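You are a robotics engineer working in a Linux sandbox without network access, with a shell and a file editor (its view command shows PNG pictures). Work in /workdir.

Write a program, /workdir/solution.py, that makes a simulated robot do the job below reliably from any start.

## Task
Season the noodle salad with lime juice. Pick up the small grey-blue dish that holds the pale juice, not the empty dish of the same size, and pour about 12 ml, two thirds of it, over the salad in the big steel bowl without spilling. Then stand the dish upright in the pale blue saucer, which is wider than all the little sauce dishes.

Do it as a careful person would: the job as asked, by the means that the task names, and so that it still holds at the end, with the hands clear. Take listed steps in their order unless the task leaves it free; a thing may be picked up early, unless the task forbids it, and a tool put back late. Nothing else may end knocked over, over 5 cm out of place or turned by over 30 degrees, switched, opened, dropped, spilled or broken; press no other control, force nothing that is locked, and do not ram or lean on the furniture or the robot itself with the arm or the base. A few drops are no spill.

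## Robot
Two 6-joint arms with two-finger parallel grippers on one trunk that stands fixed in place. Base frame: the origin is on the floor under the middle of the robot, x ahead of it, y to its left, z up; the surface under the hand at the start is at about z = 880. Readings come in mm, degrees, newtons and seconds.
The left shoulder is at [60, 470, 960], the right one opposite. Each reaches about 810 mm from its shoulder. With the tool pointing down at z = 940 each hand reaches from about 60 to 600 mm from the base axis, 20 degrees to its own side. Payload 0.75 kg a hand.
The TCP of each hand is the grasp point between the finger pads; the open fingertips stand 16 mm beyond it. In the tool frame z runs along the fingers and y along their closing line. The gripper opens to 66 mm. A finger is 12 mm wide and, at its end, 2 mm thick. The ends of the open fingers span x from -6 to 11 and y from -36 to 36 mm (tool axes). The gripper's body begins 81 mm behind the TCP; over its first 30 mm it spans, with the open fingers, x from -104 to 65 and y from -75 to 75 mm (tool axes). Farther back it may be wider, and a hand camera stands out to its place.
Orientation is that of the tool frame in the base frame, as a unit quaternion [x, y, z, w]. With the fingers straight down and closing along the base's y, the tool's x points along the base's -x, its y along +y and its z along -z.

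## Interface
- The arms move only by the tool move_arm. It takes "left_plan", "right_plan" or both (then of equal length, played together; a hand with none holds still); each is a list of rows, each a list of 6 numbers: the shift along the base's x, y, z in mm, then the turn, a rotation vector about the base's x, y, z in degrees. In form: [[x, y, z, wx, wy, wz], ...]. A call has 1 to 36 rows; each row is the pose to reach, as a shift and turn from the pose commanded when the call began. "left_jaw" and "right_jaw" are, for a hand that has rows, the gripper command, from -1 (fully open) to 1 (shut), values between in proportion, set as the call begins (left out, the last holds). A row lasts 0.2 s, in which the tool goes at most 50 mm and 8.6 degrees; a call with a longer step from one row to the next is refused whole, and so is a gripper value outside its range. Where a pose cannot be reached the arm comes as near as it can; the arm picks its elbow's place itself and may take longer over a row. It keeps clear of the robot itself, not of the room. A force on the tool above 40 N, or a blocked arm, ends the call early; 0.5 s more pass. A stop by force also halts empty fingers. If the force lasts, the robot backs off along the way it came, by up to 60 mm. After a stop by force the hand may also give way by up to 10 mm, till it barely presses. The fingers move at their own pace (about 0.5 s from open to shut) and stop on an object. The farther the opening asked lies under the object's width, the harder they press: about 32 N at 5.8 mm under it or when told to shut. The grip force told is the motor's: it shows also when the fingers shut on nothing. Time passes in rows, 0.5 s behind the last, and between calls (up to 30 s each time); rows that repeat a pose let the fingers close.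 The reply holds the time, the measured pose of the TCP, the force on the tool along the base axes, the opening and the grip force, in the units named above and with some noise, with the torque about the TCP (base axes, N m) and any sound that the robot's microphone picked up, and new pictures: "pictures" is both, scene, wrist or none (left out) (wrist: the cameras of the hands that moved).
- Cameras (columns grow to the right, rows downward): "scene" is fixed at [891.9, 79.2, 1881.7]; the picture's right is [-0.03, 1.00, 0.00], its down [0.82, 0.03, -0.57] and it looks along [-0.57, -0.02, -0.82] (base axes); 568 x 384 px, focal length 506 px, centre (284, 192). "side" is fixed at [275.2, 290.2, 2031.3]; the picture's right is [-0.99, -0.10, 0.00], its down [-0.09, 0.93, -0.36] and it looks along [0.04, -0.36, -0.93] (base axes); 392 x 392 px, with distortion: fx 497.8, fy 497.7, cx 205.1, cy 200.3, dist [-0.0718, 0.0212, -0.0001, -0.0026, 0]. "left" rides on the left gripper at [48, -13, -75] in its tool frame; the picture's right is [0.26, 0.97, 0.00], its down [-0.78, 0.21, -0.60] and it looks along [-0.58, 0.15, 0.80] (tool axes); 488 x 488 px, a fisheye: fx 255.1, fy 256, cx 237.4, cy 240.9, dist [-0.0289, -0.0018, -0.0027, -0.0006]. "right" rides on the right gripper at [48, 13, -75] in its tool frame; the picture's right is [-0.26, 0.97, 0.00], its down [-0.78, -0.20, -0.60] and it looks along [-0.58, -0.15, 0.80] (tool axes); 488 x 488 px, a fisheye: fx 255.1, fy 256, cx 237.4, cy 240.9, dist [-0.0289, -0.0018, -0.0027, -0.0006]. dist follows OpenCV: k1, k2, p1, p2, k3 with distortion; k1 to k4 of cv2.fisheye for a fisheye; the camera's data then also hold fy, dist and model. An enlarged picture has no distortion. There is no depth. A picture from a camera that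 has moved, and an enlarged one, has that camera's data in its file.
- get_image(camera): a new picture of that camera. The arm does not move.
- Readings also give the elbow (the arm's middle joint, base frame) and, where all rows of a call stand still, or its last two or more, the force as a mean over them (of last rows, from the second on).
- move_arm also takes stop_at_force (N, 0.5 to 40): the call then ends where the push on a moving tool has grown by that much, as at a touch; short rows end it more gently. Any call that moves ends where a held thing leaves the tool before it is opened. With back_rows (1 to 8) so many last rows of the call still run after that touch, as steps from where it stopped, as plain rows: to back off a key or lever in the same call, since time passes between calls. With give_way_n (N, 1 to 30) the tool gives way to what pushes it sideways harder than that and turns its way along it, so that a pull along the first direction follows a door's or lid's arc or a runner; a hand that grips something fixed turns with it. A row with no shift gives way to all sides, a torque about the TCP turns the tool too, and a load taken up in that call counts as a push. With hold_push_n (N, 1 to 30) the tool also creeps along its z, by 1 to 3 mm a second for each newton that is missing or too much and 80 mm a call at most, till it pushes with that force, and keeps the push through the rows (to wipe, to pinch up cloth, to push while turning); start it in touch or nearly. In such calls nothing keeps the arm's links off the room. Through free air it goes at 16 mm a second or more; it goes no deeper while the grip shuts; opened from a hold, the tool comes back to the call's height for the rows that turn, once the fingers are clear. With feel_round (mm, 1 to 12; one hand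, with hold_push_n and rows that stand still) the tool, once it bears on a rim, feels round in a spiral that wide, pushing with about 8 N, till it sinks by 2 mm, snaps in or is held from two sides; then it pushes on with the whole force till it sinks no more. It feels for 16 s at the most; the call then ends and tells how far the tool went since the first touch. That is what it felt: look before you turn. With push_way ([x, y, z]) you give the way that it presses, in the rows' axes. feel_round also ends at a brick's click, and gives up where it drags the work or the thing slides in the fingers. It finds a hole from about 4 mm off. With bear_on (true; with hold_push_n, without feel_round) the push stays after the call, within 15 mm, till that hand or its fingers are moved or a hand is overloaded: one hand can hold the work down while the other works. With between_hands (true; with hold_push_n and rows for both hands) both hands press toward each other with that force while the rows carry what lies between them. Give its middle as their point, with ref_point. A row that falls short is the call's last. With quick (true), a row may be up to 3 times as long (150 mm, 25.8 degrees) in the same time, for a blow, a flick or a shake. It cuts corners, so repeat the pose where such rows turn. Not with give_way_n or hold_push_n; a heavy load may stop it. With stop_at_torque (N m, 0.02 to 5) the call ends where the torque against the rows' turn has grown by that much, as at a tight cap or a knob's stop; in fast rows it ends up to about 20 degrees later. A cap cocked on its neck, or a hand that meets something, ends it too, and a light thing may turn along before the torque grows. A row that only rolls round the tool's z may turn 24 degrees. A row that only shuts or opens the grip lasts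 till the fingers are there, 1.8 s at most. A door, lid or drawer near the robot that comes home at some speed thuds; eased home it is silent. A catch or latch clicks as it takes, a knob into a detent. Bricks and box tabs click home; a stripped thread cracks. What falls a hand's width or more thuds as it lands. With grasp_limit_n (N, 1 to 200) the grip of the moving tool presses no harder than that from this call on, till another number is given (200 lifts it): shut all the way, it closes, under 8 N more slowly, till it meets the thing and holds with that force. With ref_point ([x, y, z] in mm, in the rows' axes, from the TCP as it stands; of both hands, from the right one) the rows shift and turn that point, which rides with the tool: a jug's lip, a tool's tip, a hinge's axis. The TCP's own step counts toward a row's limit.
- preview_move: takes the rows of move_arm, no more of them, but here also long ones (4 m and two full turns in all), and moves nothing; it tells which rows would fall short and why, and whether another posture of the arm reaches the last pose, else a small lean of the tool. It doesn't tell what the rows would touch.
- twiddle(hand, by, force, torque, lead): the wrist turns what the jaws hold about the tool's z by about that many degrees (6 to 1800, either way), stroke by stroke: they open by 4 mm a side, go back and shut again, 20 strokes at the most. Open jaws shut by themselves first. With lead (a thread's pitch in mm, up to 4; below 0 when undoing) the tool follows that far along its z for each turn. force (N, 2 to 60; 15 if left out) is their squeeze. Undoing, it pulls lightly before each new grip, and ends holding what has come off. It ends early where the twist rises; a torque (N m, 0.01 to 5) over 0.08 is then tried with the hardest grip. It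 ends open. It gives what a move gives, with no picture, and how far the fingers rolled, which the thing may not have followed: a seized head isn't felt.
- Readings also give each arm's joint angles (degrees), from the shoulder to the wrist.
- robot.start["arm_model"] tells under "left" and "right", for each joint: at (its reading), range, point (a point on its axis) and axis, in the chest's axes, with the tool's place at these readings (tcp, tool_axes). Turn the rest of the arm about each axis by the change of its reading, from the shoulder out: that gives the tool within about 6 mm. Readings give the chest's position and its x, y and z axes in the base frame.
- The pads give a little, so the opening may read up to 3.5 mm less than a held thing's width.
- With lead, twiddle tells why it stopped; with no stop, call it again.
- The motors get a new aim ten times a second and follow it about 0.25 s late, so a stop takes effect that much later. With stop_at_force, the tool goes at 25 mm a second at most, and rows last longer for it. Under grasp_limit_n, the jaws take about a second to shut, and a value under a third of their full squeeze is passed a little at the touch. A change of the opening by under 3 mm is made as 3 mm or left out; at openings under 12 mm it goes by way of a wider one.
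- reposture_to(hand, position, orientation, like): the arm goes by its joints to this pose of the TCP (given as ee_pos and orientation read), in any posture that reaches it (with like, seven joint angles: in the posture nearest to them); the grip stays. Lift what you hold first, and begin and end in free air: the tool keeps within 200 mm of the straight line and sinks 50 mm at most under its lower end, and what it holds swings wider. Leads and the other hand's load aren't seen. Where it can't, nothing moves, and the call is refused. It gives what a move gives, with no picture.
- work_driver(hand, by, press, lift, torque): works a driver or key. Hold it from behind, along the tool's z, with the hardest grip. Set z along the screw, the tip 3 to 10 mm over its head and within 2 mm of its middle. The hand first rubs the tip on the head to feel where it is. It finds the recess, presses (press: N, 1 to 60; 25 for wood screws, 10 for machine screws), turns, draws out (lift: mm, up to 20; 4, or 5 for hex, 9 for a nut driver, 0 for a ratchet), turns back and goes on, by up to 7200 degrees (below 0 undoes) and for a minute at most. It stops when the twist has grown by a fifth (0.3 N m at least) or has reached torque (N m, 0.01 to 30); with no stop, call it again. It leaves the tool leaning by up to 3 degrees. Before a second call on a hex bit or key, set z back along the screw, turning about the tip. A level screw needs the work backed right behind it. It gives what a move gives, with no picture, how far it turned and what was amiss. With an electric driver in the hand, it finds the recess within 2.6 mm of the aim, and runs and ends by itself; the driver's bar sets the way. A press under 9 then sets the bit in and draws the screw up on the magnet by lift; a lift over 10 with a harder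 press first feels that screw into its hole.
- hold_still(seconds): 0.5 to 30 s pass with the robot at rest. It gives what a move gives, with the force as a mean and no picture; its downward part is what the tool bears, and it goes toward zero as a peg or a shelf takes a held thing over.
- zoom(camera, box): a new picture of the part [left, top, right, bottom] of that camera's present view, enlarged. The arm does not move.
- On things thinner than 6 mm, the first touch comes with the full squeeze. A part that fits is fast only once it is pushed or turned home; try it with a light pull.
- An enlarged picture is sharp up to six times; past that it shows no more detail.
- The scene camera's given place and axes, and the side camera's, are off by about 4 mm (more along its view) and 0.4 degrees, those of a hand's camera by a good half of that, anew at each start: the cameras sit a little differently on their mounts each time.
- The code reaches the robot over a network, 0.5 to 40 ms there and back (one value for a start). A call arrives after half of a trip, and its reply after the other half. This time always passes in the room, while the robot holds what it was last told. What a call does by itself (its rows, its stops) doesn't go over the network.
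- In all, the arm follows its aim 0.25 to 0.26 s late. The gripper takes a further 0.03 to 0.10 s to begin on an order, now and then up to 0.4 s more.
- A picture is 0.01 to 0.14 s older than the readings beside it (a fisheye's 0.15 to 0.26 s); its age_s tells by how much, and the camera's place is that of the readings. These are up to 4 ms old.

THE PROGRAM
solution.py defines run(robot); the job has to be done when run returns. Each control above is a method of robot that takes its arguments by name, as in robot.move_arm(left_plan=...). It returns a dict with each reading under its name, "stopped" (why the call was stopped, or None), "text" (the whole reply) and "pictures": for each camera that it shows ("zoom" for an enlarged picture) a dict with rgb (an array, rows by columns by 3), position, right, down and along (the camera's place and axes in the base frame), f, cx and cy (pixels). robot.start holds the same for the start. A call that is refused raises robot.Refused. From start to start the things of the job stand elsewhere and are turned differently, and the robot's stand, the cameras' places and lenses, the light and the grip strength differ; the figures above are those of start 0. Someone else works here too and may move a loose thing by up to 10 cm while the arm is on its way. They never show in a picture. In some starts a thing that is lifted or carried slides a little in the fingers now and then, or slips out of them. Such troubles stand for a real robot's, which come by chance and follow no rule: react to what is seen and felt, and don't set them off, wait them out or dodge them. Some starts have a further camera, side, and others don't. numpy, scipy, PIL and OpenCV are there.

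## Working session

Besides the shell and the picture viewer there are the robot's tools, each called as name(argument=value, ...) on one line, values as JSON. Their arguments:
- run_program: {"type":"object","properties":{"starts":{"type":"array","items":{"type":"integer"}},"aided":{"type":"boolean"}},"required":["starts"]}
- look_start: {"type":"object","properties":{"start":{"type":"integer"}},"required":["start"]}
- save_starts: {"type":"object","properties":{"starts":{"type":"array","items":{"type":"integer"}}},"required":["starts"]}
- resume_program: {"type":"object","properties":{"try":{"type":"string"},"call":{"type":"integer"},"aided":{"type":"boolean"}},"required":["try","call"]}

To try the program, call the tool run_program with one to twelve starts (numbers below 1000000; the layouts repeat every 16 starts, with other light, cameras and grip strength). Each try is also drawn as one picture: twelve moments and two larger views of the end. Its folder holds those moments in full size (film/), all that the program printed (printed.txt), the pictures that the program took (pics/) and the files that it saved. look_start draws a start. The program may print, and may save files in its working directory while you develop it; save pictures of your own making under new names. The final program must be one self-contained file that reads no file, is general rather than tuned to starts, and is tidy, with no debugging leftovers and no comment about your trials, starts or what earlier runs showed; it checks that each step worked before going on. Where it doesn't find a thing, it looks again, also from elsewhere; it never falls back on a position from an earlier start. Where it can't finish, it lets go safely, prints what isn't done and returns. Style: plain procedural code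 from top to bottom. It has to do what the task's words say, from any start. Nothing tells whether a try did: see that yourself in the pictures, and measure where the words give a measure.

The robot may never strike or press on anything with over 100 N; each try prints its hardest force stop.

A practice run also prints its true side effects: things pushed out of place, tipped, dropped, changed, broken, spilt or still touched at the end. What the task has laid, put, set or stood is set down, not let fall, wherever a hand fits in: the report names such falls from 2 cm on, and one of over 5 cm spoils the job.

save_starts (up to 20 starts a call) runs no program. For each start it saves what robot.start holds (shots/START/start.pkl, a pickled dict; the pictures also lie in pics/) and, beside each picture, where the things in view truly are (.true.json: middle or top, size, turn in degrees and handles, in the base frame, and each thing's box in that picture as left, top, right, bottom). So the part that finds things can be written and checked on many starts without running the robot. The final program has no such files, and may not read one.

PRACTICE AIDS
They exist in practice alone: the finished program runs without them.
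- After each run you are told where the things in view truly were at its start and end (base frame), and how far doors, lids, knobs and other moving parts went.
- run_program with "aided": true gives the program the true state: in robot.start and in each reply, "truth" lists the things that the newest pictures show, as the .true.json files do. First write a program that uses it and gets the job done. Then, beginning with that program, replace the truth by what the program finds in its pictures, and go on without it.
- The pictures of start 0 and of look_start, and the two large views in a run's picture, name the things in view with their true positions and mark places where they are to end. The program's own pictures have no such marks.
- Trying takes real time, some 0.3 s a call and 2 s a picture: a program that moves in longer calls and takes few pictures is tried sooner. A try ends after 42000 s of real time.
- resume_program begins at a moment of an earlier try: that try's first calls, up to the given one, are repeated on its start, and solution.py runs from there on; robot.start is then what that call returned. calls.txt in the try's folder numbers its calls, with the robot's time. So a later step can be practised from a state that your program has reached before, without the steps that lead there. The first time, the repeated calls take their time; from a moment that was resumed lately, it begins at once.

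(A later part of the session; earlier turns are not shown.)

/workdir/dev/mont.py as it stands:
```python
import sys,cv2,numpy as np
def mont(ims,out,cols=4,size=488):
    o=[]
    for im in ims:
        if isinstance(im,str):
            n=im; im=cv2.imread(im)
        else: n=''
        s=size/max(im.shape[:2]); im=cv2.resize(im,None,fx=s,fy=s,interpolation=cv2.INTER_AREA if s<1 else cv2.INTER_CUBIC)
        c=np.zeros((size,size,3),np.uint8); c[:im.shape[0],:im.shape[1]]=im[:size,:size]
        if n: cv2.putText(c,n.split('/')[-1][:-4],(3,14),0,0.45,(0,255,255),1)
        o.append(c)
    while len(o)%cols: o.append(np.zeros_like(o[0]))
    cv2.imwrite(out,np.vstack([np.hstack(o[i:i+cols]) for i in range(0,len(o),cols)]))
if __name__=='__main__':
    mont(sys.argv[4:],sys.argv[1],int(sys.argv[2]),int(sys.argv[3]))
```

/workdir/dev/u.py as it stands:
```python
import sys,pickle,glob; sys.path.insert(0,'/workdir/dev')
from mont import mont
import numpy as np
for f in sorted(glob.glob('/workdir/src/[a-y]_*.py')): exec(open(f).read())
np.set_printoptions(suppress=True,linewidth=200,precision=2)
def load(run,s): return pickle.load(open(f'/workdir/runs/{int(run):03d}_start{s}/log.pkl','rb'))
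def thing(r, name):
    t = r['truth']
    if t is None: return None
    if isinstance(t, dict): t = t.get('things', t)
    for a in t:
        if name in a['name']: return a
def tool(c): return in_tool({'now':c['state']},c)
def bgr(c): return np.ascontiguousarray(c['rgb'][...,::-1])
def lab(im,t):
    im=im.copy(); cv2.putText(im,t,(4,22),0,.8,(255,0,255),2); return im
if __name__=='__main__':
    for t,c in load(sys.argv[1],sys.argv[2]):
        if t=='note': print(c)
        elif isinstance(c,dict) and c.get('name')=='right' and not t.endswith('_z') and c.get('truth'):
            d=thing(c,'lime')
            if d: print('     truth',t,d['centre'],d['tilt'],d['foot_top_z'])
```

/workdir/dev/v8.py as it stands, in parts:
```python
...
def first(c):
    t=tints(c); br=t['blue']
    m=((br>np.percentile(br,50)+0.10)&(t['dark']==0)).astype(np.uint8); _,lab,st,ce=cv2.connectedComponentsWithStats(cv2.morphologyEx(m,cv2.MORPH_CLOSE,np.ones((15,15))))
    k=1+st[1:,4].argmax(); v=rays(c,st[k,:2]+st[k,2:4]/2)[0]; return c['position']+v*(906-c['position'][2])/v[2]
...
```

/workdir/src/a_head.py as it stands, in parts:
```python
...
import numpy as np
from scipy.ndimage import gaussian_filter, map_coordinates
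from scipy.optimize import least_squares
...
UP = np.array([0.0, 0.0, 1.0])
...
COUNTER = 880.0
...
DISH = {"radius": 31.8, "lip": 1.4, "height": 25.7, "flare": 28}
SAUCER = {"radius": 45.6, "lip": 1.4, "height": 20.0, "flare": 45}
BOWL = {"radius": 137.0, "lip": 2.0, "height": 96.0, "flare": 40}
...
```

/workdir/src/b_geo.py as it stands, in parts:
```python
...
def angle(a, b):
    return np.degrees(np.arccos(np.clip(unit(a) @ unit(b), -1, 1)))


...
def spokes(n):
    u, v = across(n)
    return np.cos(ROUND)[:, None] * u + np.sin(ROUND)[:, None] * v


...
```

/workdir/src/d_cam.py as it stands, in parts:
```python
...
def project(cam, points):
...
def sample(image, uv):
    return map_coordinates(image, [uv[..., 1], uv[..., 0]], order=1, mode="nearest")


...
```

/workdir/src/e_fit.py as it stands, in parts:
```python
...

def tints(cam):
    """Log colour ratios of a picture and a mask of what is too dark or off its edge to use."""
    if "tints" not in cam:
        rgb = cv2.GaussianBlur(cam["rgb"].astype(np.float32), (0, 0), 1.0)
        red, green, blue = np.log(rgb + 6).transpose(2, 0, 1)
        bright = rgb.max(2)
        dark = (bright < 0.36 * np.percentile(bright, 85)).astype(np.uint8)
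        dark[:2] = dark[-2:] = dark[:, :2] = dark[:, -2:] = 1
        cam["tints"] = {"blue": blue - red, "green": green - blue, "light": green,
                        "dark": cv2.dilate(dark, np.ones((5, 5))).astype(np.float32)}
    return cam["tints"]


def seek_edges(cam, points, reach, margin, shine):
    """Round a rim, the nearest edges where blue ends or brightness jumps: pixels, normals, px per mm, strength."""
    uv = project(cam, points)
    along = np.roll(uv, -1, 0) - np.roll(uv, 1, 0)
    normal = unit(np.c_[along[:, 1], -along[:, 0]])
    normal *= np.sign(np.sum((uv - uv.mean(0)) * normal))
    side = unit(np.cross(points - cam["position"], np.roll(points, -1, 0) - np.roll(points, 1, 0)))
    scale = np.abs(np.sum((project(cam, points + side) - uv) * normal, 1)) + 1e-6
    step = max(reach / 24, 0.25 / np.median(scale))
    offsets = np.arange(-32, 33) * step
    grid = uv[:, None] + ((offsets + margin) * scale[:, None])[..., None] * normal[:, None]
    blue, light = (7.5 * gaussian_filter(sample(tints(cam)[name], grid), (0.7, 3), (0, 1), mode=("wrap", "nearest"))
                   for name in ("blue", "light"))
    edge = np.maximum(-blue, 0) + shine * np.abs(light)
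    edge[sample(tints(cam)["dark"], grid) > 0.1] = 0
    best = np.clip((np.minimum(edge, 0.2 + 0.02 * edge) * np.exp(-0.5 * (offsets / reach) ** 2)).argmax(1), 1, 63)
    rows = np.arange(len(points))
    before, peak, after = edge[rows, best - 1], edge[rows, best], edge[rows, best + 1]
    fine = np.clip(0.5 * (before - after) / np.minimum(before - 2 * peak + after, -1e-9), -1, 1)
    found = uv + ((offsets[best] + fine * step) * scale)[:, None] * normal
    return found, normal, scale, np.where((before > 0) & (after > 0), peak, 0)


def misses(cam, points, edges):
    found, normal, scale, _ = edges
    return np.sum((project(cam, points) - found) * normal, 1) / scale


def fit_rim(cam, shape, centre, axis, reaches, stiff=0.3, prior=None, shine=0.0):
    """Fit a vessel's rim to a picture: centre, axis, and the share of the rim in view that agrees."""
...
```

View /workdir/dev/m.png

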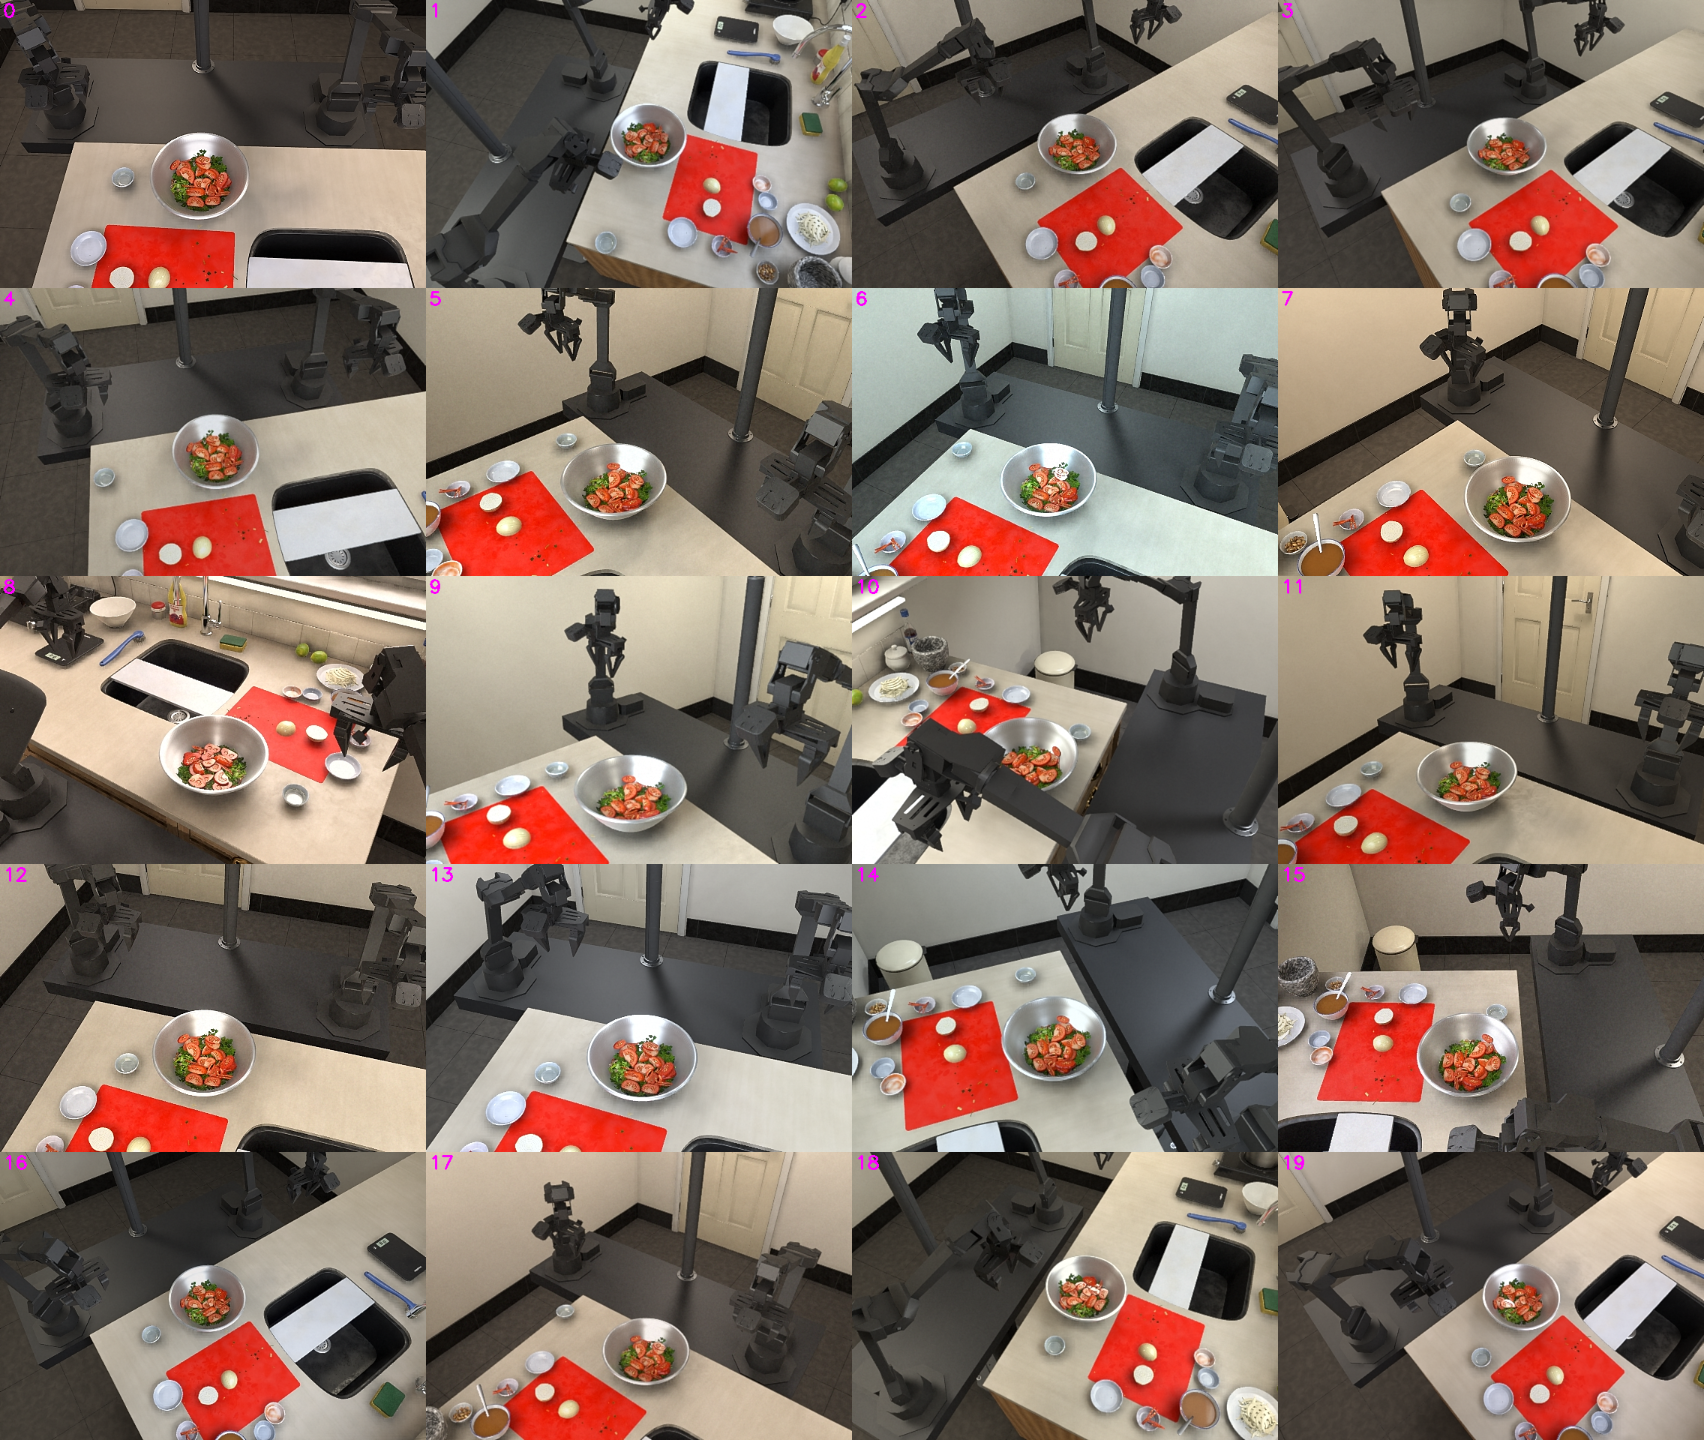

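```bash
cd /workdir/dev && cat > x3.py <<'EOF'
from u import *
import json, time
from scipy.ndimage import maximum_filter
def spot(cam, shape, middle, span):
    grain = shape["radius"] / 16
    steps = np.arange(-span - 22 * grain, span + 22 * grain, grain)
    x, y = np.meshgrid(middle[0] + steps, middle[1] + steps, indexing="ij")
    plane = np.dstack([x, y, np.full(x.shape, middle[2])])
    uv = project(cam, plane.reshape(-1, 3)).reshape(*x.shape, 2)
    blue, usable = sample(tints(cam)["blue"], uv), sample(tints(cam)["dark"], uv) < 0.1
    score = np.zeros(x.shape)
    for spoke in spokes(UP)[::3, :2]:
        inner, outer = (tuple(-np.round(spoke * r).astype(int)) for r in (RI, RO))
        both = np.roll(usable, inner, (0, 1)) & np.roll(usable, outer, (0, 1))
        fall = np.roll(blue, inner, (0, 1)) - np.roll(blue, outer, (0, 1))
        score += np.clip(fall / CL, -1, 1) * both / 40
    score[np.maximum(np.abs(x - middle[0]), np.abs(y - middle[1])) > span] = 0
    peaks = (score == maximum_filter(score, 17)) & (score > 0.3)
    order = np.argsort(-score[peaks])
    return plane[peaks][order], score[peaks][order]
def truth(s):
    T={}
    for cam in('scene','side','right'):
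        for t in json.load(open(f'/workdir/shots/{s}/pics/000_{cam}.true.json'))['things']: T[t['name']]=t
    B=np.array(T['big steel salad bowl']['centre'])
    return {'dish':np.array(T['grey-blue dish of lime juice']['centre']),'bowl':B,'saucer':B+[195,-289,0]}
ST={s:pickle.load(open(f'/workdir/shots/{s}/start.pkl','rb')) for s in range(20)}
RI,RO,CL=14.5,19,.1
if __name__=='__main__':
  for nm,shape in (('dish',DISH),('saucer',SAUCER),('bowl',BOWL)):
    print(nm)
    for s in range(20):
      out=[]
      for cn in('scene','side','right'):
        cam=dict(ST[s]['pictures'][cn]); cam['position']=np.array(cam['position'],float); t0=time.time()
        P,S=spot(cam,shape,np.array([450,-100,COUNTER+shape['height']]),420)
        d=np.linalg.norm(P[:,:2]-truth(s)[nm][:2],axis=1); ok=d<45
        i=np.argmax(ok) if ok.any() else -1
        f=[j for j in range(len(P)) if not ok[j]][:1]
        out.append(f"{cn} rank {i:2d} sc {S[i] if i>=0 else 0:.2f} d {d[i] if i>=0 else 0:3.0f} | false {S[f[0]] if f else 0:.2f} {str((P[f[0],:2]-truth(s)['bowl'][:2]).round()) if f else '':14s}")
      print(f'{s:2d}',' '.join(out),round(time.time()-t0,2))
EOF
python3 x3.py
```

```text
dish
 0 scene rank  0 sc 1.00 d   9 | false 0.73 [250. -81.]    side rank 37 sc 0.98 d   4 | false 1.00 [256. -89.]    right rank 61 sc 0.99 d  31 | false 1.00 [ 286. -226.]  0.06
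 1 scene rank  0 sc 1.00 d   7 | false 1.00 [ 250. -108.]  side rank 57 sc 0.70 d  12 | false 1.00 [276. -92.]    right rank  3 sc 0.70 d  12 | false 0.75 [ 282. -169.]  0.06
 2 scene rank  0 sc 1.00 d   3 | false 1.00 [ 268. -179.]  side rank 91 sc 0.98 d  12 | false 1.00 [268. -91.]    right rank  0 sc 1.00 d  31 | false 1.00 [ 226. -185.]  0.06
 3 scene rank  0 sc 1.00 d   5 | false 1.00 [ 270. -184.]  side rank  0 sc 1.00 d  10 | false 1.00 [ 248. -101.]  right rank  1 sc 0.83 d  23 | false 0.92 [ 250. -200.]  0.06
 4 scene rank  0 sc 1.00 d  13 | false 1.00 [ 276. -174.]  side rank 124 sc 0.84 d   3 | false 1.00 [250. -91.]    right rank  0 sc 1.00 d  10 | false 0.68 [-24.  -9.]    0.05
 5 scene rank 66 sc 0.93 d  19 | false 1.00 [ 282. -186.]  side rank 39 sc 1.00 d   5 | false 1.00 [ 274. -188.]  right rank  0 sc 1.00 d  23 | false 0.92 [ 332. -188.]  0.06
 6 scene rank 26 sc 0.85 d  18 | false 1.00 [ 272. -178.]  side rank  0 sc 1.00 d   5 | false 1.00 [ 284. -184.]  right rank  0 sc 1.00 d  18 | false 0.70 [ 256. -216.]  0.06
 7 scene rank 25 sc 1.00 d   0 | false 1.00 [270. -85.]    side rank  0 sc 1.00 d   3 | false 1.00 [256. -87.]    right rank  0 sc 1.00 d  11 | false 1.00 [ 264. -183.]  0.06
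 8 scene rank 48 sc 0.88 d  12 | false 1.00 [ 286. -187.]  side rank 44 sc 0.99 d   8 | false 1.00 [264. -85.]    right rank  0 sc 1.00 d  16 | false 0.61 [-32. -10.]    0.05
 9 scene rank 72 sc 0.84 d   6 | false 1.00 [264. -93.]    side rank 43 sc 0.99 d  11 | false 1.00 [262. -99.]    right rank 24 sc 0.95 d  21 | false 1.00 [ 236. -181.]  0.06
10 scene rank 70 sc 0.87 d   5 | false 1.00 [ 276. -185.]  side rank 42 sc 0.98 d   5 | false 1.00 [ 268. -185.]  right rank  0 sc 1.00 d   3 | false 0.63 [-16.  26.]    0.06
11 scene rank 42 sc 0.94 d  20 | false 1.00 [ 280. -180.]  side rank 60 sc 1.00 d   5 | false 1.00 [260. -95.]    right rank 29 sc 0.99 d  18 | false 1.00 [ 262. -214.]  0.06
12 scene rank  0 sc 1.00 d   8 | false 0.75 [ 270. -192.]  side rank  0 sc 1.00 d   8 | false 1.00 [ 272. -191.]  right rank 12 sc 0.92 d  22 | false 1.00 [ 240. -194.]  0.06
13 scene rank  0 sc 0.97 d   3 | false 0.60 [ 268. -191.]  side rank  0 sc 1.00 d   5 | false 1.00 [ 256. -101.]  right rank  0 sc 1.00 d  13 | false 1.00 [ 254. -193.]  0.06
14 scene rank 74 sc 0.99 d  12 | false 1.00 [260. -69.]    side rank 56 sc 0.99 d   3 | false 1.00 [264. -95.]    right rank  0 sc 1.00 d  15 | false 1.00 [ 264. -179.]  0.05
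15 scene rank 71 sc 0.74 d   7 | false 1.00 [252. -79.]    side rank 84 sc 0.93 d   5 | false 1.00 [258. -93.]    right rank  0 sc 1.00 d  16 | false 1.00 [ 240. -177.]  0.05
16 scene rank 38 sc 0.99 d   2 | false 1.00 [ 262. -182.]  side rank 51 sc 0.96 d   2 | false 1.00 [252. -91.]    right rank 19 sc 1.00 d  36 | false 1.00 [ 290. -228.]  0.06
17 scene rank 68 sc 0.63 d  11 | false 1.00 [ 274. -191.]  side rank 68 sc 0.70 d  11 | false 1.00 [246. -94.]    right rank  0 sc 0.75 d   7 | false 0.60 [-18.  26.]    0.06
18 scene rank  0 sc 1.00 d   4 | false 1.00 [ 258. -105.]  side rank 35 sc 1.00 d   6 | false 1.00 [262. -85.]    right rank  0 sc 1.00 d  31 | false 1.00 [ 228. -181.]  0.05
19 scene rank 60 sc 1.00 d   1 | false 1.00 [ 266. -103.]  side rank 86 sc 0.88 d   5 | false 1.00 [252. -95.]    right rank 21 sc 0.99 d  24 | false 1.00 [ 256. -198.]  0.06
saucer
 0 scene rank  0 sc 1.00 d   3 | false 0.66 [ 237. -175.]  side rank  0 sc 1.00 d   6 | false 0.73 [ 249. -181.]  right rank  0 sc 0.97 d  45 | false 0.80 [ 308. -244.]  0.04
 1 scene rank  0 sc 1.00 d   8 | false 0.83 [ 431. -129.]  side rank  0 sc 1.00 d   9 | false 0.92 [ 263. -183.]  right rank  0 sc 0.99 d  12 | false 0.71 [ 442. -251.]  0.04
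 2 scene rank  0 sc 1.00 d   5 | false 0.74 [ 244. -180.]  side rank  0 sc 1.00 d   9 | false 0.90 [ 261. -182.]  right rank 11 sc 0.40 d  10 | false 1.00 [ 144. -276.]  0.04
 3 scene rank  0 sc 1.00 d   6 | false 0.76 [323.   4.]    side rank  0 sc 1.00 d   9 | false 0.63 [434. -98.]    right rank  0 sc 1.00 d  13 | false 0.66 [ 411. -275.]  0.04
 4 scene rank  0 sc 1.00 d   3 | false 0.83 [ 243. -175.]  side rank  0 sc 1.00 d   6 | false 0.83 [ 283. -192.]  right rank  0 sc 0.99 d  16 | false 0.74 [ 408. -269.]  0.04
 5 scene rank  0 sc 1.00 d  18 | false 0.76 [ 269. -167.]  side rank  0 sc 1.00 d   4 | false 0.84 [ 251. -178.]  right rank  0 sc 0.93 d  40 | false 0.74 [ 345. -204.]  0.04
 6 scene rank  1 sc 0.87 d  11 | false 0.87 [ 260. -169.]  side rank  0 sc 1.00 d   4 | false 0.67 [ 254. -181.]  right rank  0 sc 1.00 d  25 | false 0.74 [ 397. -301.]  0.04
 7 scene rank  0 sc 1.00 d   6 | false 0.89 [ 254. -174.]  side rank  0 sc 1.00 d   5 | false 0.73 [ 251. -177.]  right rank  0 sc 1.00 d  13 | false 0.76 [ 428. -117.]  0.04
 8 scene rank  0 sc 0.85 d  11 | false 0.67 [ 303. -188.]  side rank  0 sc 1.00 d   8 | false 0.72 [ 246. -171.]  right rank  0 sc 0.75 d  24 | false 0.70 [ 391. -268.]  0.04
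 9 scene rank  0 sc 0.98 d  15 | false 0.87 [ 251. -107.]  side rank  0 sc 1.00 d  12 | false 0.65 [ 448. -121.]  right rank  0 sc 0.99 d  31 | false 0.77 [ 254. -193.]  0.04
10 scene rank  0 sc 1.00 d  10 | false 0.69 [ 442. -110.]  side rank  0 sc 1.00 d   5 | false 0.95 [ 251. -175.]  right rank  0 sc 1.00 d  19 | false 0.60 [ 459. -247.]  0.04
11 scene rank  0 sc 1.00 d  12 | false 0.77 [278. -64.]    side rank  0 sc 1.00 d   4 | false 0.96 [ 253. -184.]  right rank  0 sc 0.99 d  22 | false 0.80 [ 412. -155.]  0.04
12 scene rank  0 sc 1.00 d   9 | false 0.67 [ 241. -185.]  side rank  0 sc 1.00 d  11 | false 0.73 [ 293. -202.]  right rank  0 sc 1.00 d  31 | false 0.77 [ 375. -140.]  0.04
13 scene rank  0 sc 1.00 d   1 | false 0.54 [ 197. -164.]  side rank  0 sc 1.00 d  10 | false 0.77 [ 249. -187.]  right rank  0 sc 1.00 d  18 | false 0.82 [ 269. -201.]  0.04
14 scene rank  0 sc 1.00 d   8 | false 0.83 [ 250. -168.]  side rank  0 sc 1.00 d   8 | false 0.95 [ 250. -180.]  right rank  0 sc 1.00 d  23 | false 0.72 [ 281. -194.]  0.04
15 scene rank  0 sc 1.00 d   9 | false 0.74 [ 432. -117.]  side rank  0 sc 1.00 d   4 | false 0.91 [ 253. -182.]  right rank  0 sc 1.00 d  34 | false 0.77 [ 256. -191.]  0.04
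16 scene rank  0 sc 1.00 d   9 | false 0.86 [ 249. -181.]  side rank  0 sc 1.00 d   4 | false 0.76 [ 291. -192.]  right rank  0 sc 0.94 d  45 | false 0.77 [ 308. -246.]  0.04
17 scene rank  0 sc 1.00 d   2 | false 0.84 [ 266. -177.]  side rank  0 sc 1.00 d  12 | false 0.72 [ 437. -126.]  right rank  0 sc 0.78 d   7 | false 0.74 [ 428. -257.]  0.04
18 scene rank  0 sc 1.00 d   6 | false 0.83 [ 438. -123.]  side rank  0 sc 1.00 d   5 | false 0.86 [ 253. -177.]  right rank  9 sc 0.43 d   9 | false 0.99 [ 144. -274.]  0.04
19 scene rank  0 sc 1.00 d   3 | false 0.78 [ 251. -187.]  side rank  0 sc 0.99 d   4 | false 0.77 [ 291. -192.]  right rank  0 sc 0.99 d  18 | false 0.73 [ 271. -218.]  0.04
bowl
 0 scene rank  0 sc 0.37 d  15 | false 0.36 [ 72. -95.]    side rank  0 sc 0.50 d  15 | false 0.43 [  72. -249.]  right rank -1 sc 0.00 d   0 | false 0.42 [ 424. -300.]  0.02
 1 scene rank  2 sc 0.40 d   7 | false 0.51 [ 466. -176.]  side rank -1 sc 0.00 d   0 | false 0.43 [ 175. -159.]  right rank -1 sc 0.00 d   0 | false 0.31 [ 227. -245.]  0.02
 2 scene rank  0 sc 0.44 d  14 | false 0.34 [  40. -128.]  side rank  5 sc 0.31 d  24 | false 0.37 [ 288. -290.]  right rank  1 sc 0.40 d  14 | false 0.40 [ 348. -239.]  0.02
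 3 scene rank  0 sc 0.54 d  15 | false 0.37 [167.  94.]    side rank  0 sc 0.55 d   9 | false 0.45 [ 115. -172.]  right rank -1 sc 0.00 d   0 | false 0.30 [  64. -215.]  0.02
 4 scene rank  1 sc 0.32 d  21 | false 0.34 [ 175. -163.]  side rank  0 sc 0.70 d   9 | false 0.54 [492. -78.]    right rank -1 sc 0.00 d   0 | false 0.36 [ 167. -257.]  0.02
 5 scene rank  0 sc 0.54 d  34 | false 0.39 [  38. -103.]  side rank  0 sc 0.55 d  23 | false 0.39 [  -5. -155.]  right rank -1 sc 0.00 d   0 | false 0.51 [ 269. -275.]  0.02
 6 scene rank -1 sc 0.00 d   0 | false 0.34 [ 192. -112.]  side rank  0 sc 0.53 d  23 | false 0.36 [ -30. -206.]  right rank -1 sc 0.00 d   0 | false 0.38 [ 475. -292.]  0.02
 7 scene rank  0 sc 0.58 d  10 | false 0.46 [  90. -188.]  side rank  0 sc 0.60 d  15 | false 0.36 [  64. -230.]  right rank -1 sc 0.00 d   0 | false 0.47 [ 389. -239.]  0.02
 8 scene rank  0 sc 0.69 d   9 | false 0.50 [  98. -188.]  side rank -1 sc 0.00 d   0 | false 0.36 [ 167. -145.]  right rank -1 sc 0.00 d   0 | false 0.35 [ 167. -265.]  0.02
 9 scene rank  0 sc 0.48 d  21 | false 0.48 [184. -75.]    side rank  0 sc 0.56 d  16 | false 0.42 [ 132. -169.]  right rank -1 sc 0.00 d   0 | false 0.40 [  38. -195.]  0.02
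10 scene rank  0 sc 0.46 d   5 | false 0.46 [ 449. -118.]  side rank -1 sc 0.00 d   0 | false 0.41 [ 167. -135.]  right rank -1 sc 0.00 d   0 | false 0.00                0.02
11 scene rank  0 sc 0.84 d  24 | false 0.38 [202. -86.]    side rank -1 sc 0.00 d   0 | false 0.43 [ 168. -155.]  right rank -1 sc 0.00 d   0 | false 0.46 [ 382. -275.]  0.02
12 scene rank  0 sc 0.39 d  16 | false 0.36 [134. -59.]    side rank  0 sc 0.55 d  11 | false 0.35 [ 151. -153.]  right rank  3 sc 0.31 d  25 | false 0.33 [ 451. -256.]  0.02
13 scene rank  0 sc 0.34 d  13 | false 0.33 [  55. -118.]  side rank -1 sc 0.00 d   0 | false 0.40 [   4. -152.]  right rank -1 sc 0.00 d   0 | false 0.38 [ 381. -255.]  0.02
14 scene rank  0 sc 0.67 d  19 | false 0.46 [151. -85.]    side rank -1 sc 0.00 d   0 | false 0.43 [ 159. -153.]  right rank -1 sc 0.00 d   0 | false 0.31 [ 382. -239.]  0.02
15 scene rank  0 sc 0.77 d  11 | false 0.41 [ 125. -119.]  side rank -1 sc 0.00 d   0 | false 0.42 [ 151. -145.]  right rank -1 sc 0.00 d   0 | false 0.45 [  22. -196.]  0.02
16 scene rank -1 sc 0.00 d   0 | false 0.39 [ 158. -180.]  side rank  0 sc 0.60 d   9 | false 0.53 [ 475. -172.]  right rank -1 sc 0.00 d   0 | false 0.47 [ 424. -309.]  0.02
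17 scene rank  0 sc 0.52 d  17 | false 0.38 [ 329. -262.]  side rank  0 sc 0.70 d  13 | false 0.50 [ 458. -176.]  right rank -1 sc 0.00 d   0 | false 0.31 [ 201. -253.]  0.02
18 scene rank  0 sc 0.44 d   9 | false 0.38 [  74. -299.]  side rank  0 sc 0.48 d  22 | false 0.39 [ 31. -85.]    right rank  0 sc 0.45 d  12 | false 0.43 [ 331. -248.]  0.02
19 scene rank  2 sc 0.35 d  13 | false 0.43 [ 167. -198.]  side rank  0 sc 0.67 d   9 | false 0.54 [483. -95.]    right rank -1 sc 0.00 d   0 | false 0.39 [ 398. -266.]  0.02
```

```bash
cd /workdir && python3 - <<'EOF'
s=open('src/e_fit.py').read()
old=s[s.index('def tints(cam):'):s.index('def seek_edges')]
new='''def tints(cam):
    """Log colour ratios of a picture, and masks of its vivid parts and of what is too dark to use."""
    if "tints" not in cam:
        rgb = cv2.GaussianBlur(cam["rgb"].astype(np.float32), (0, 0), 1.0)
        red, green, blue = np.log(rgb + 6).transpose(2, 0, 1)
        bright = rgb.max(2)
        dark = (bright < 0.36 * np.percentile(bright, 85)).astype(np.uint8)
        dark[:2] = dark[-2:] = dark[:, :2] = dark[:, -2:] = 1
        cam["tints"] = {"blue": blue - red, "green": green - blue, "light": green,
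                        "tomato": (red - green > 0.5).astype(np.float32),
                        "leaf": ((green - blue > 0.5) & (green > red)).astype(np.float32),
                        "dark": cv2.dilate(dark, np.ones((5, 5))).astype(np.float32)}
    return cam["tints"]


def spot(cam, shape, middle, span):
    """Places round middle where a rim of this shape is bluer than the counter, the likeliest first."""
    grain = shape["radius"] / 16
    steps = np.arange(-span - 22 * grain, span + 22 * grain, grain)
    x, y = np.meshgrid(middle[0] + steps, middle[1] + steps, indexing="ij")
    plane = np.dstack([x, y, np.full(x.shape, middle[2])])
    uv = project(cam, plane.reshape(-1, 3)).reshape(*x.shape, 2)
    blue, tomato, leaf, dark = (sample(tints(cam)[name], uv) for name in ("blue", "tomato", "leaf", "dark"))
    plain = np.maximum(dark, tomato) < 0.1
    if not plain.any():
        return []
    blue = np.maximum(blue, np.percentile(blue[plain], PC))
    score = np.zeros(x.shape)
    for spoke in spokes(UP)[::3, :2]:
        inner, outer = (tuple(-np.round(spoke * r).astype(int)) for r in (RI, RO))
        usable = np.maximum(np.roll(dark, inner, (0, 1)), np.roll(dark, outer, (0, 1))) < 0.1
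        fall = np.roll(blue, inner, (0, 1)) - np.roll(blue, outer, (0, 1))
        score += np.tanh(fall / CL) * usable / 40
    tomato, leaf = cv2.blur(tomato, (19, 19)), cv2.blur(leaf, (19, 19))
    score += np.minimum(8 * np.minimum(tomato, leaf), 0.6) if shape is BOWL else -3 * (tomato + leaf)
    score[np.maximum(np.abs(x - middle[0]), np.abs(y - middle[1])) > span] = 0
    peaks = (score == maximum_filter(score, 25)) & (score > 0.3)
    return list(zip(plane[peaks][np.argsort(-score[peaks])], -np.sort(-score[peaks])))


'''
open('src/e_fit.py','w').write(s.replace(old,new))
s=open('src/a_head.py').read()
open('src/a_head.py','w').write(s.replace("gaussian_filter, map_coordinates","gaussian_filter, map_coordinates, maximum_filter"))
EOF
cd dev && cat > x4.py <<'EOF'
from u import *
import u as U, json
def truth(s):
    T={}
    for cam in('scene','side','right'):
        for t in json.load(open(f'/workdir/shots/{s}/pics/000_{cam}.true.json'))['things']: T[t['name']]=t
    B=np.array(T['big steel salad bowl']['centre'])
    return {'dish':np.array(T['grey-blue dish of lime juice']['centre']),'bowl':B,'saucer':B+[195,-289,0]}
ST={s:pickle.load(open(f'/workdir/shots/{s}/start.pkl','rb')) for s in range(20)}
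TR={s:truth(s) for s in range(20)}
for s in ST:
    for c in ST[s]['pictures'].values(): c['position']=np.array(c['position'],float)
for U.RI,U.RO,U.CL,U.PC in ((14.5,19,.1,50),(14.5,19,.1,35),(14.5,18,.1,35),(14,18.5,.15,35),(15,18,.1,35)):
 print(U.RI,U.RO,U.CL,U.PC)
 for nm,shape in (('dish',DISH),('saucer',SAUCER),('bowl',BOWL)):
  for cn in('scene','side','right'):
    sc=[];fs=[];ds=[];rk=[];fl=[]
    for s in range(20):
        r=spot(ST[s]['pictures'][cn],shape,np.array([450,-100,COUNTER+shape['height']]),420)
        r=[a for a in r if np.linalg.norm(a[0][:2]-[60,-470])<(800 if nm=='bowl' else 740)]
        d=[np.linalg.norm(a[0][:2]-TR[s][nm][:2]) for a in r]; ok=[x<50 for x in d]
        i=ok.index(True) if any(ok) else -1; f=ok.index(False) if not all(ok) else -1
        rk.append(i); sc.append(r[i][1] if i>=0 else 0); fs.append(r[f][1] if f>=0 else 0); ds.append(d[i] if i>=0 else 0)
        if i!=0: fl.append((s,i,(r[0][0][:2]-TR[s]['bowl'][:2]).round().astype(int).tolist() if r else None))
    print(f'  {nm:6s} {cn:5s} min {min(sc):.2f} med {np.median(sc):.2f} false max {max(fs):.2f} margin {min(np.array(sc)-fs):.2f} dmax {max(ds):.0f}',fl[:4],len(fl))
EOF
python3 x4.py
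```

```text
14.5 19 0.1 50
  dish   scene min 0.53 med 0.87 false max 0.54 margin 0.07 dmax 19 [] 0
  dish   side  min 0.57 med 0.85 false max 0.55 margin 0.15 dmax 12 [] 0
  dish   right min 0.64 med 0.89 false max 0.59 margin 0.25 dmax 36 [] 0
  saucer scene min 0.68 med 0.96 false max 0.50 margin 0.36 dmax 14 [] 0
  saucer side  min 0.89 med 0.94 false max 0.37 margin 0.53 dmax 13 [] 0
  saucer right min 0.00 med 0.85 false max 0.76 margin -0.76 dmax 43 [(2, -1, [144, -282]), (18, -1, [144, -279])] 2
  bowl   scene min 0.69 med 0.88 false max 0.74 margin 0.09 dmax 34 [] 0
  bowl   side  min 0.74 med 0.92 false max 0.00 margin 0.74 dmax 26 [] 0
  bowl   right min 0.00 med 0.00 false max 0.70 margin -0.70 dmax 44 [(0, -1, [-13, -138]), (1, -1, [-5, -65]), (3, -1, [-73, -120]), (5, -1, [38, -52])] 15
14.5 19 0.1 35
  dish   scene min 0.53 med 0.88 false max 0.54 margin 0.07 dmax 19 [] 0
  dish   side  min 0.59 med 0.85 false max 0.55 margin 0.15 dmax 12 [] 0
  dish   right min 0.65 med 0.90 false max 0.68 margin 0.24 dmax 36 [] 0
  saucer scene min 0.71 med 0.96 false max 0.51 margin 0.37 dmax 15 [] 0
  saucer side  min 0.90 med 0.95 false max 0.40 margin 0.52 dmax 12 [] 0
  saucer right min 0.00 med 0.87 false max 0.78 margin -0.78 dmax 45 [(2, -1, [144, -282]), (18, -1, [144, -279])] 2
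  bowl   scene min 0.74 med 0.91 false max 0.77 margin 0.07 dmax 34 [] 0
  bowl   side  min 0.00 med 0.94 false max 0.76 margin -0.76 dmax 26 [(15, -1, [-3, -76])] 1
  bowl   right min 0.00 med 0.00 false max 0.70 margin -0.70 dmax 46 [(0, -1, [-13, -138]), (1, -1, [-5, -65]), (3, -1, [-73, -120]), (6, -1, [-56, -95])] 13
14.5 18 0.1 35
  dish   scene min 0.50 med 0.81 false max 0.54 margin 0.08 dmax 19 [] 0
  dish   side  min 0.55 med 0.78 false max 0.49 margin 0.13 dmax 12 [] 0
  dish   right min 0.63 med 0.88 false max 0.69 margin 0.19 dmax 36 [] 0
  saucer scene min 0.71 med 0.95 false max 0.48 margin 0.37 dmax 14 [] 0
  saucer side  min 0.87 med 0.93 false max 0.39 margin 0.49 dmax 12 [] 0
  saucer right min 0.00 med 0.85 false max 0.77 margin -0.77 dmax 43 [(2, -1, [144, -282]), (18, -1, [144, -279])] 2
  bowl   scene min 0.72 med 0.88 false max 0.77 margin 0.05 dmax 34 [] 0
  bowl   side  min 0.79 med 0.98 false max 0.70 margin 0.12 dmax 24 [] 0
  bowl   right min 0.00 med 0.00 false max 0.68 margin -0.68 dmax 46 [(0, -1, [30, -69]), (1, -1, [-5, -56]), (3, -1, [-73, -112]), (6, -1, [4, -69])] 13
14 18.5 0.15 35
  dish   scene min 0.44 med 0.69 false max 0.57 margin 0.05 dmax 19 [] 0
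  dish   side  min 0.46 med 0.66 false max 0.44 margin 0.08 dmax 13 [] 0
  dish   right min 0.56 med 0.76 false max 0.69 margin 0.04 dmax 36 [] 0
  saucer scene min 0.60 med 0.88 false max 0.45 margin 0.30 dmax 14 [] 0
  saucer side  min 0.79 med 0.85 false max 0.37 margin 0.45 dmax 12 [] 0
  saucer right min 0.00 med 0.78 false max 0.76 margin -0.76 dmax 43 [(2, -1, [144, -282]), (18, -1, [144, -279])] 2
  bowl   scene min 0.00 med 0.81 false max 0.72 margin -0.65 dmax 35 [(3, -1, [47, -35])] 1
  bowl   side  min 0.00 med 0.84 false max 0.71 margin -0.71 dmax 30 [(15, -1, [-12, -76])] 1
  bowl   right min 0.00 med 0.58 false max 0.67 margin -0.67 dmax 46 [(0, -1, [30, -69]), (3, -1, [-73, -112]), (6, -1, [4, -52]), (8, -1, [-65, -42])] 9
15 18 0.1 35
  dish   scene min 0.47 med 0.79 false max 0.49 margin 0.07 dmax 19 [] 0
  dish   side  min 0.52 med 0.75 false max 0.48 margin 0.12 dmax 12 [] 0
  dish   right min 0.61 med 0.85 false max 0.63 margin 0.25 dmax 36 [] 0
  saucer scene min 0.67 med 0.93 false max 0.46 margin 0.36 dmax 14 [] 0
  saucer side  min 0.83 med 0.90 false max 0.36 margin 0.49 dmax 12 [] 0
  saucer right min 0.00 med 0.79 false max 0.66 margin -0.66 dmax 48 [(18, -1, [144, -279])] 1
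  bowl   scene min 0.73 med 0.94 false max 0.75 margin -0.01 dmax 24 [(18, 1, [-20, -119])] 1
  bowl   side  min 0.83 med 1.03 false max 0.69 margin 0.22 dmax 22 [] 0
  bowl   right min 0.00 med 0.00 false max 0.71 margin -0.71 dmax 35 [(0, -1, [30, -69]), (1, -1, [-5, -56]), (3, -1, [-73, -112]), (5, -1, [38, -43])] 15
```

```bash
cd /workdir && python3 - <<'EOF'
s=open('src/e_fit.py').read()
s=s.replace("np.percentile(blue[plain], PC)","np.median(blue[plain])").replace("(RI, RO)","(14.5, 19)").replace("fall / CL","fall / 0.1")
s=s.replace("return list(zip(plane[peaks][np.argsort(-score[peaks])], -np.sort(-score[peaks])))","return list(plane[peaks][np.argsort(-score[peaks])])")
open('src/e_fit.py','w').write(s)
EOF
cd dev && cat > x5.py <<'EOF'
from u import *
import u as U, time
rng=np.random.default_rng(0)
def best(cam,shape,guess):
    k=shape['radius']
    reaches=(20,14,10,6,3,2) if shape is BOWL else (12,8,5,3,2)
    fits=[fit_rim(cam,shape,p,UP,reaches) for p in [guess]+spot(cam,shape,guess,130)[:3]]
    return fits
for s in (0,2,3,5):
    L=load(8,s); B=np.array(thing(L[0][1],'steel')['centre'])+[0,0,47]; D=np.array(thing(L[0][1],'lime')['centre'])+[0,0,13]; S=B+[195,-289,-76]
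    for t,c in L:
        shape,G={'far':(DISH,D),'near':(DISH,D),'over':(BOWL,B),'saucer':(SAUCER,S),'saucer2':(SAUCER,S)}.get(t,(None,None))
        if shape is None or (s==3 and t!='far'): continue
        print(s,t)
        for k in range(4):
            g=G+np.r_[rng.uniform(-70,70,2),rng.uniform(-5,5)]*(k>0); t0=time.time()
            F=best(c,shape,g)
            print('    ',' | '.join(f'{(C-G).round().astype(int)} {angle(n,UP):.0f} {q:.2f}' for C,n,q in F),round(time.time()-t0,1))
EOF
python3 x5.py
```

```text
0 far
     [ -5 -11 -10] 5 1.00 | [ -5 -11 -10] 5 1.00 0.1
     [-73  46  -4] 0 0.00 | [ -5 -11 -10] 5 1.00 0.1
     [ 9 26  4] 3 0.00 | [ -5 -11 -10] 5 1.00 0.1
     [37 12 46] 10 0.21 | [ -5 -11 -10] 5 1.00 0.1
0 near
     [ -3  -5 -11] 3 0.98 | [ -3  -5 -11] 3 0.98 0.1
     [-45  52  -2] 1 0.00 | [ -3  -5 -11] 3 0.98 0.1
     [ -3  -5 -12] 3 0.98 | [ -3  -5 -11] 3 0.98 0.1
     [-42  27   4] 7 0.08 | [ -3  -5 -11] 3 0.98 0.1
0 near
     [ -4  -3 -10] 3 0.96 | [ -4  -3 -10] 3 0.96 0.1
     [62 29 -7] 0 0.00 | [ -4  -3 -10] 3 0.96 | [143 -55  17] 2 0.96 0.2
     [ 20 -18   3] 1 0.03 | [ -4  -3 -10] 3 0.96 0.1
     [27 -2 18] 0 0.00 | [ -4  -3 -10] 3 0.96 0.1
0 over
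     [ 5 -1 -4] 5 0.75 0.1
     [ 5 -1 -4] 5 0.75 | [ 5 -1 -4] 5 0.72 0.1
     [ 5 -1 -4] 5 0.75 | [-99 -40 -13] 1 0.11 0.1
     [ 57 -17   2] 8 0.35 0.1
0 saucer
     [ -4 -10  -5] 2 0.88 | [ -4 -10  -5] 3 0.89 0.1
     [-15  57 -40] 12 0.33 | [ -4 -10  -5] 3 0.89 0.1
     [-25 -52  21] 3 0.08 | [ -4 -10  -5] 3 0.89 0.1
     [ 42 -42   4] 7 0.28 | [ -4 -10  -5] 3 0.89 | [126 -76  19] 7 0.37 0.2
0 saucer2
     [-3 -2 -7] 1 0.81 | [-3 -2 -7] 1 0.80 0.1
     [-2 -9 20] 20 0.56 | [-3 -2 -7] 1 0.80 0.1
     [-33  58  23] 1 0.20 | [-3 -2 -7] 1 0.80 0.1
     [-43  13  -6] 1 0.06 | [-3 -2 -6] 3 0.78 0.1
2 far
     [ 4  8 17] 5 1.00 | [ 4  8 17] 5 1.00 0.1
     [ 4  8 17] 5 1.00 | [ 4  8 17] 5 1.00 0.1
     [65 -1 -9] 2 0.09 | [ 4  8 17] 5 1.00 0.1
     [ 4  8 17] 5 1.00 | [ 4  8 17] 5 1.00 0.1
2 near
     [ 6  4 13] 5 0.98 | [ 6  4 13] 5 0.98 0.1
     [ 50 -46  30] 8 0.25 | [ 6  4 13] 5 0.98 | [133 -84  35] 6 0.96 0.2
     [36 24 35] 1 0.00 | [ 6  4 13] 5 0.98 0.1
     [35 25 35] 1 0.00 | [ 6  4 13] 5 0.98 0.1
2 near
     [ 7  2 12] 5 0.98 | [ 7  2 12] 5 0.98 0.1
     [20  0 11] 6 0.09 | [ 7  2 12] 5 0.98 0.1
     [41 65 -9] 3 0.00 | [ 7  2 12] 5 0.98 0.1
     [ 7  2 12] 5 0.98 | [ 7  2 12] 5 0.98 0.1
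2 over
     [-5 -2  1] 6 0.76 | [-75 -22   6] 1 0.24 0.1
     [ -8   0 -21] 19 0.39 | [-72 -17   4] 3 0.22 0.1
     [17 41  7] 11 0.47 | [-81 -22   8] 1 0.22 0.1
     [ -9   0 -22] 19 0.42 | [-76 -22   5] 1 0.22 0.1
2 saucer
     [ 4  5 16] 7 0.84 | [ 4  5 17] 9 0.84 0.1
     [ 13 -25  -8] 3 0.03 | [ 4  5 17] 9 0.85 0.1
     [ 46 -47  17] 3 0.06 | [ 4  5 17] 9 0.85 0.1
     [-26  22 -30] 5 0.07 | [ 4  5 17] 9 0.84 0.1
2 saucer2
     [ 5 -1 12] 8 0.78 | [ 5  0 13] 7 0.78 0.1
     [-2 35 -9] 7 0.18 | [ 5  0 13] 7 0.78 0.1
     [ 99  -7 -47] 15 0.20 | [ 5  0 13] 7 0.78 | [ 87 -29  11] 9 0.49 0.2
     [17 45 -9] 10 0.24 | [ 5 -1 12] 8 0.78 | [130 147 -11] 6 0.98 0.2
3 far
     [  2 -30  36] 19 0.54 | [ -9 -13  -7] 3 1.00 | [ 93 -59  39] 2 1.00 0.2
     [ 46  18 -35] 7 0.16 | [ -9 -13  -7] 3 1.00 | [ 93 -59  39] 2 1.00 0.1
     [-65 -18  -3] 1 0.12 | [ -9 -13  -7] 3 1.00 0.1
     [ 11 -26   7] 1 0.17 | [ -9 -13  -7] 3 1.00 | [ 93 -59  39] 2 1.00 0.2
5 far
     [ 4 -8 -8] 4 1.00 | [ 4 -8 -8] 4 1.00 0.1
     [-56 -24  20] 1 0.07 | [ 4 -8 -8] 4 1.00 0.1
     [-1 84  0] 3 0.00 | [ 4 -8 -8] 4 1.00 0.1
     [-24 -38  23] 1 0.04 | [ 4 -8 -8] 4 1.00 0.1
5 near
     [ 1 -5 -6] 4 0.98 | [ 1 -5 -6] 4 0.98 0.1
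     [ 52 -25  27] 0 0.00 | [ 1 -5 -6] 4 0.98 0.1
     [31  5 37] 3 0.00 | [ 1 -5 -6] 4 0.98 0.1
     [39 16 46] 2 0.04 | [ 1 -5 -6] 4 0.98 0.1
5 near
     [-1 -2 -6] 4 0.97 | [-1 -2 -6] 4 0.97 0.1
     [28 27  5] 3 0.00 | [-1 -2 -6] 4 0.97 0.1
     [-20  63   7] 5 0.00 | [-1 -2 -6] 4 0.97 0.1
     [  0 -35  27] 4 0.04 | [-1 -2 -6] 4 0.97 0.1
5 over
     [-4 14  7] 4 0.36 | [  5  -7 -40] 7 0.22 0.2
     [ -14 -100    6] 3 0.27 | [  3  -1 -35] 7 0.26 0.1
     [ 73   4 -18] 6 0.28 | [-21 -51 -14] 1 0.13 0.1
     [  3   6 -16] 5 0.35 | [  5  -6 -40] 7 0.29 0.1
5 saucer
     [4 2 9] 4 1.00 | [4 2 9] 4 1.00 0.1
     [-50  -3   1] 2 0.03 | [4 2 9] 4 1.00 0.1
     [-45 -18 -11] 2 0.11 | [4 2 9] 4 1.00 0.1
     [ 47 -62 -19] 2 0.07 | [4 2 9] 4 1.00 0.1
5 saucer2
     [0 6 6] 4 0.91 | [0 6 6] 4 0.91 0.1
     [ 1 58 41] 0 0.06 | [0 6 6] 4 0.91 0.1
     [-47 -64  23] 2 0.07 | [0 6 6] 4 0.91 0.1
     [0 6 6] 4 0.93 | [0 6 6] 4 0.91 0.1
```

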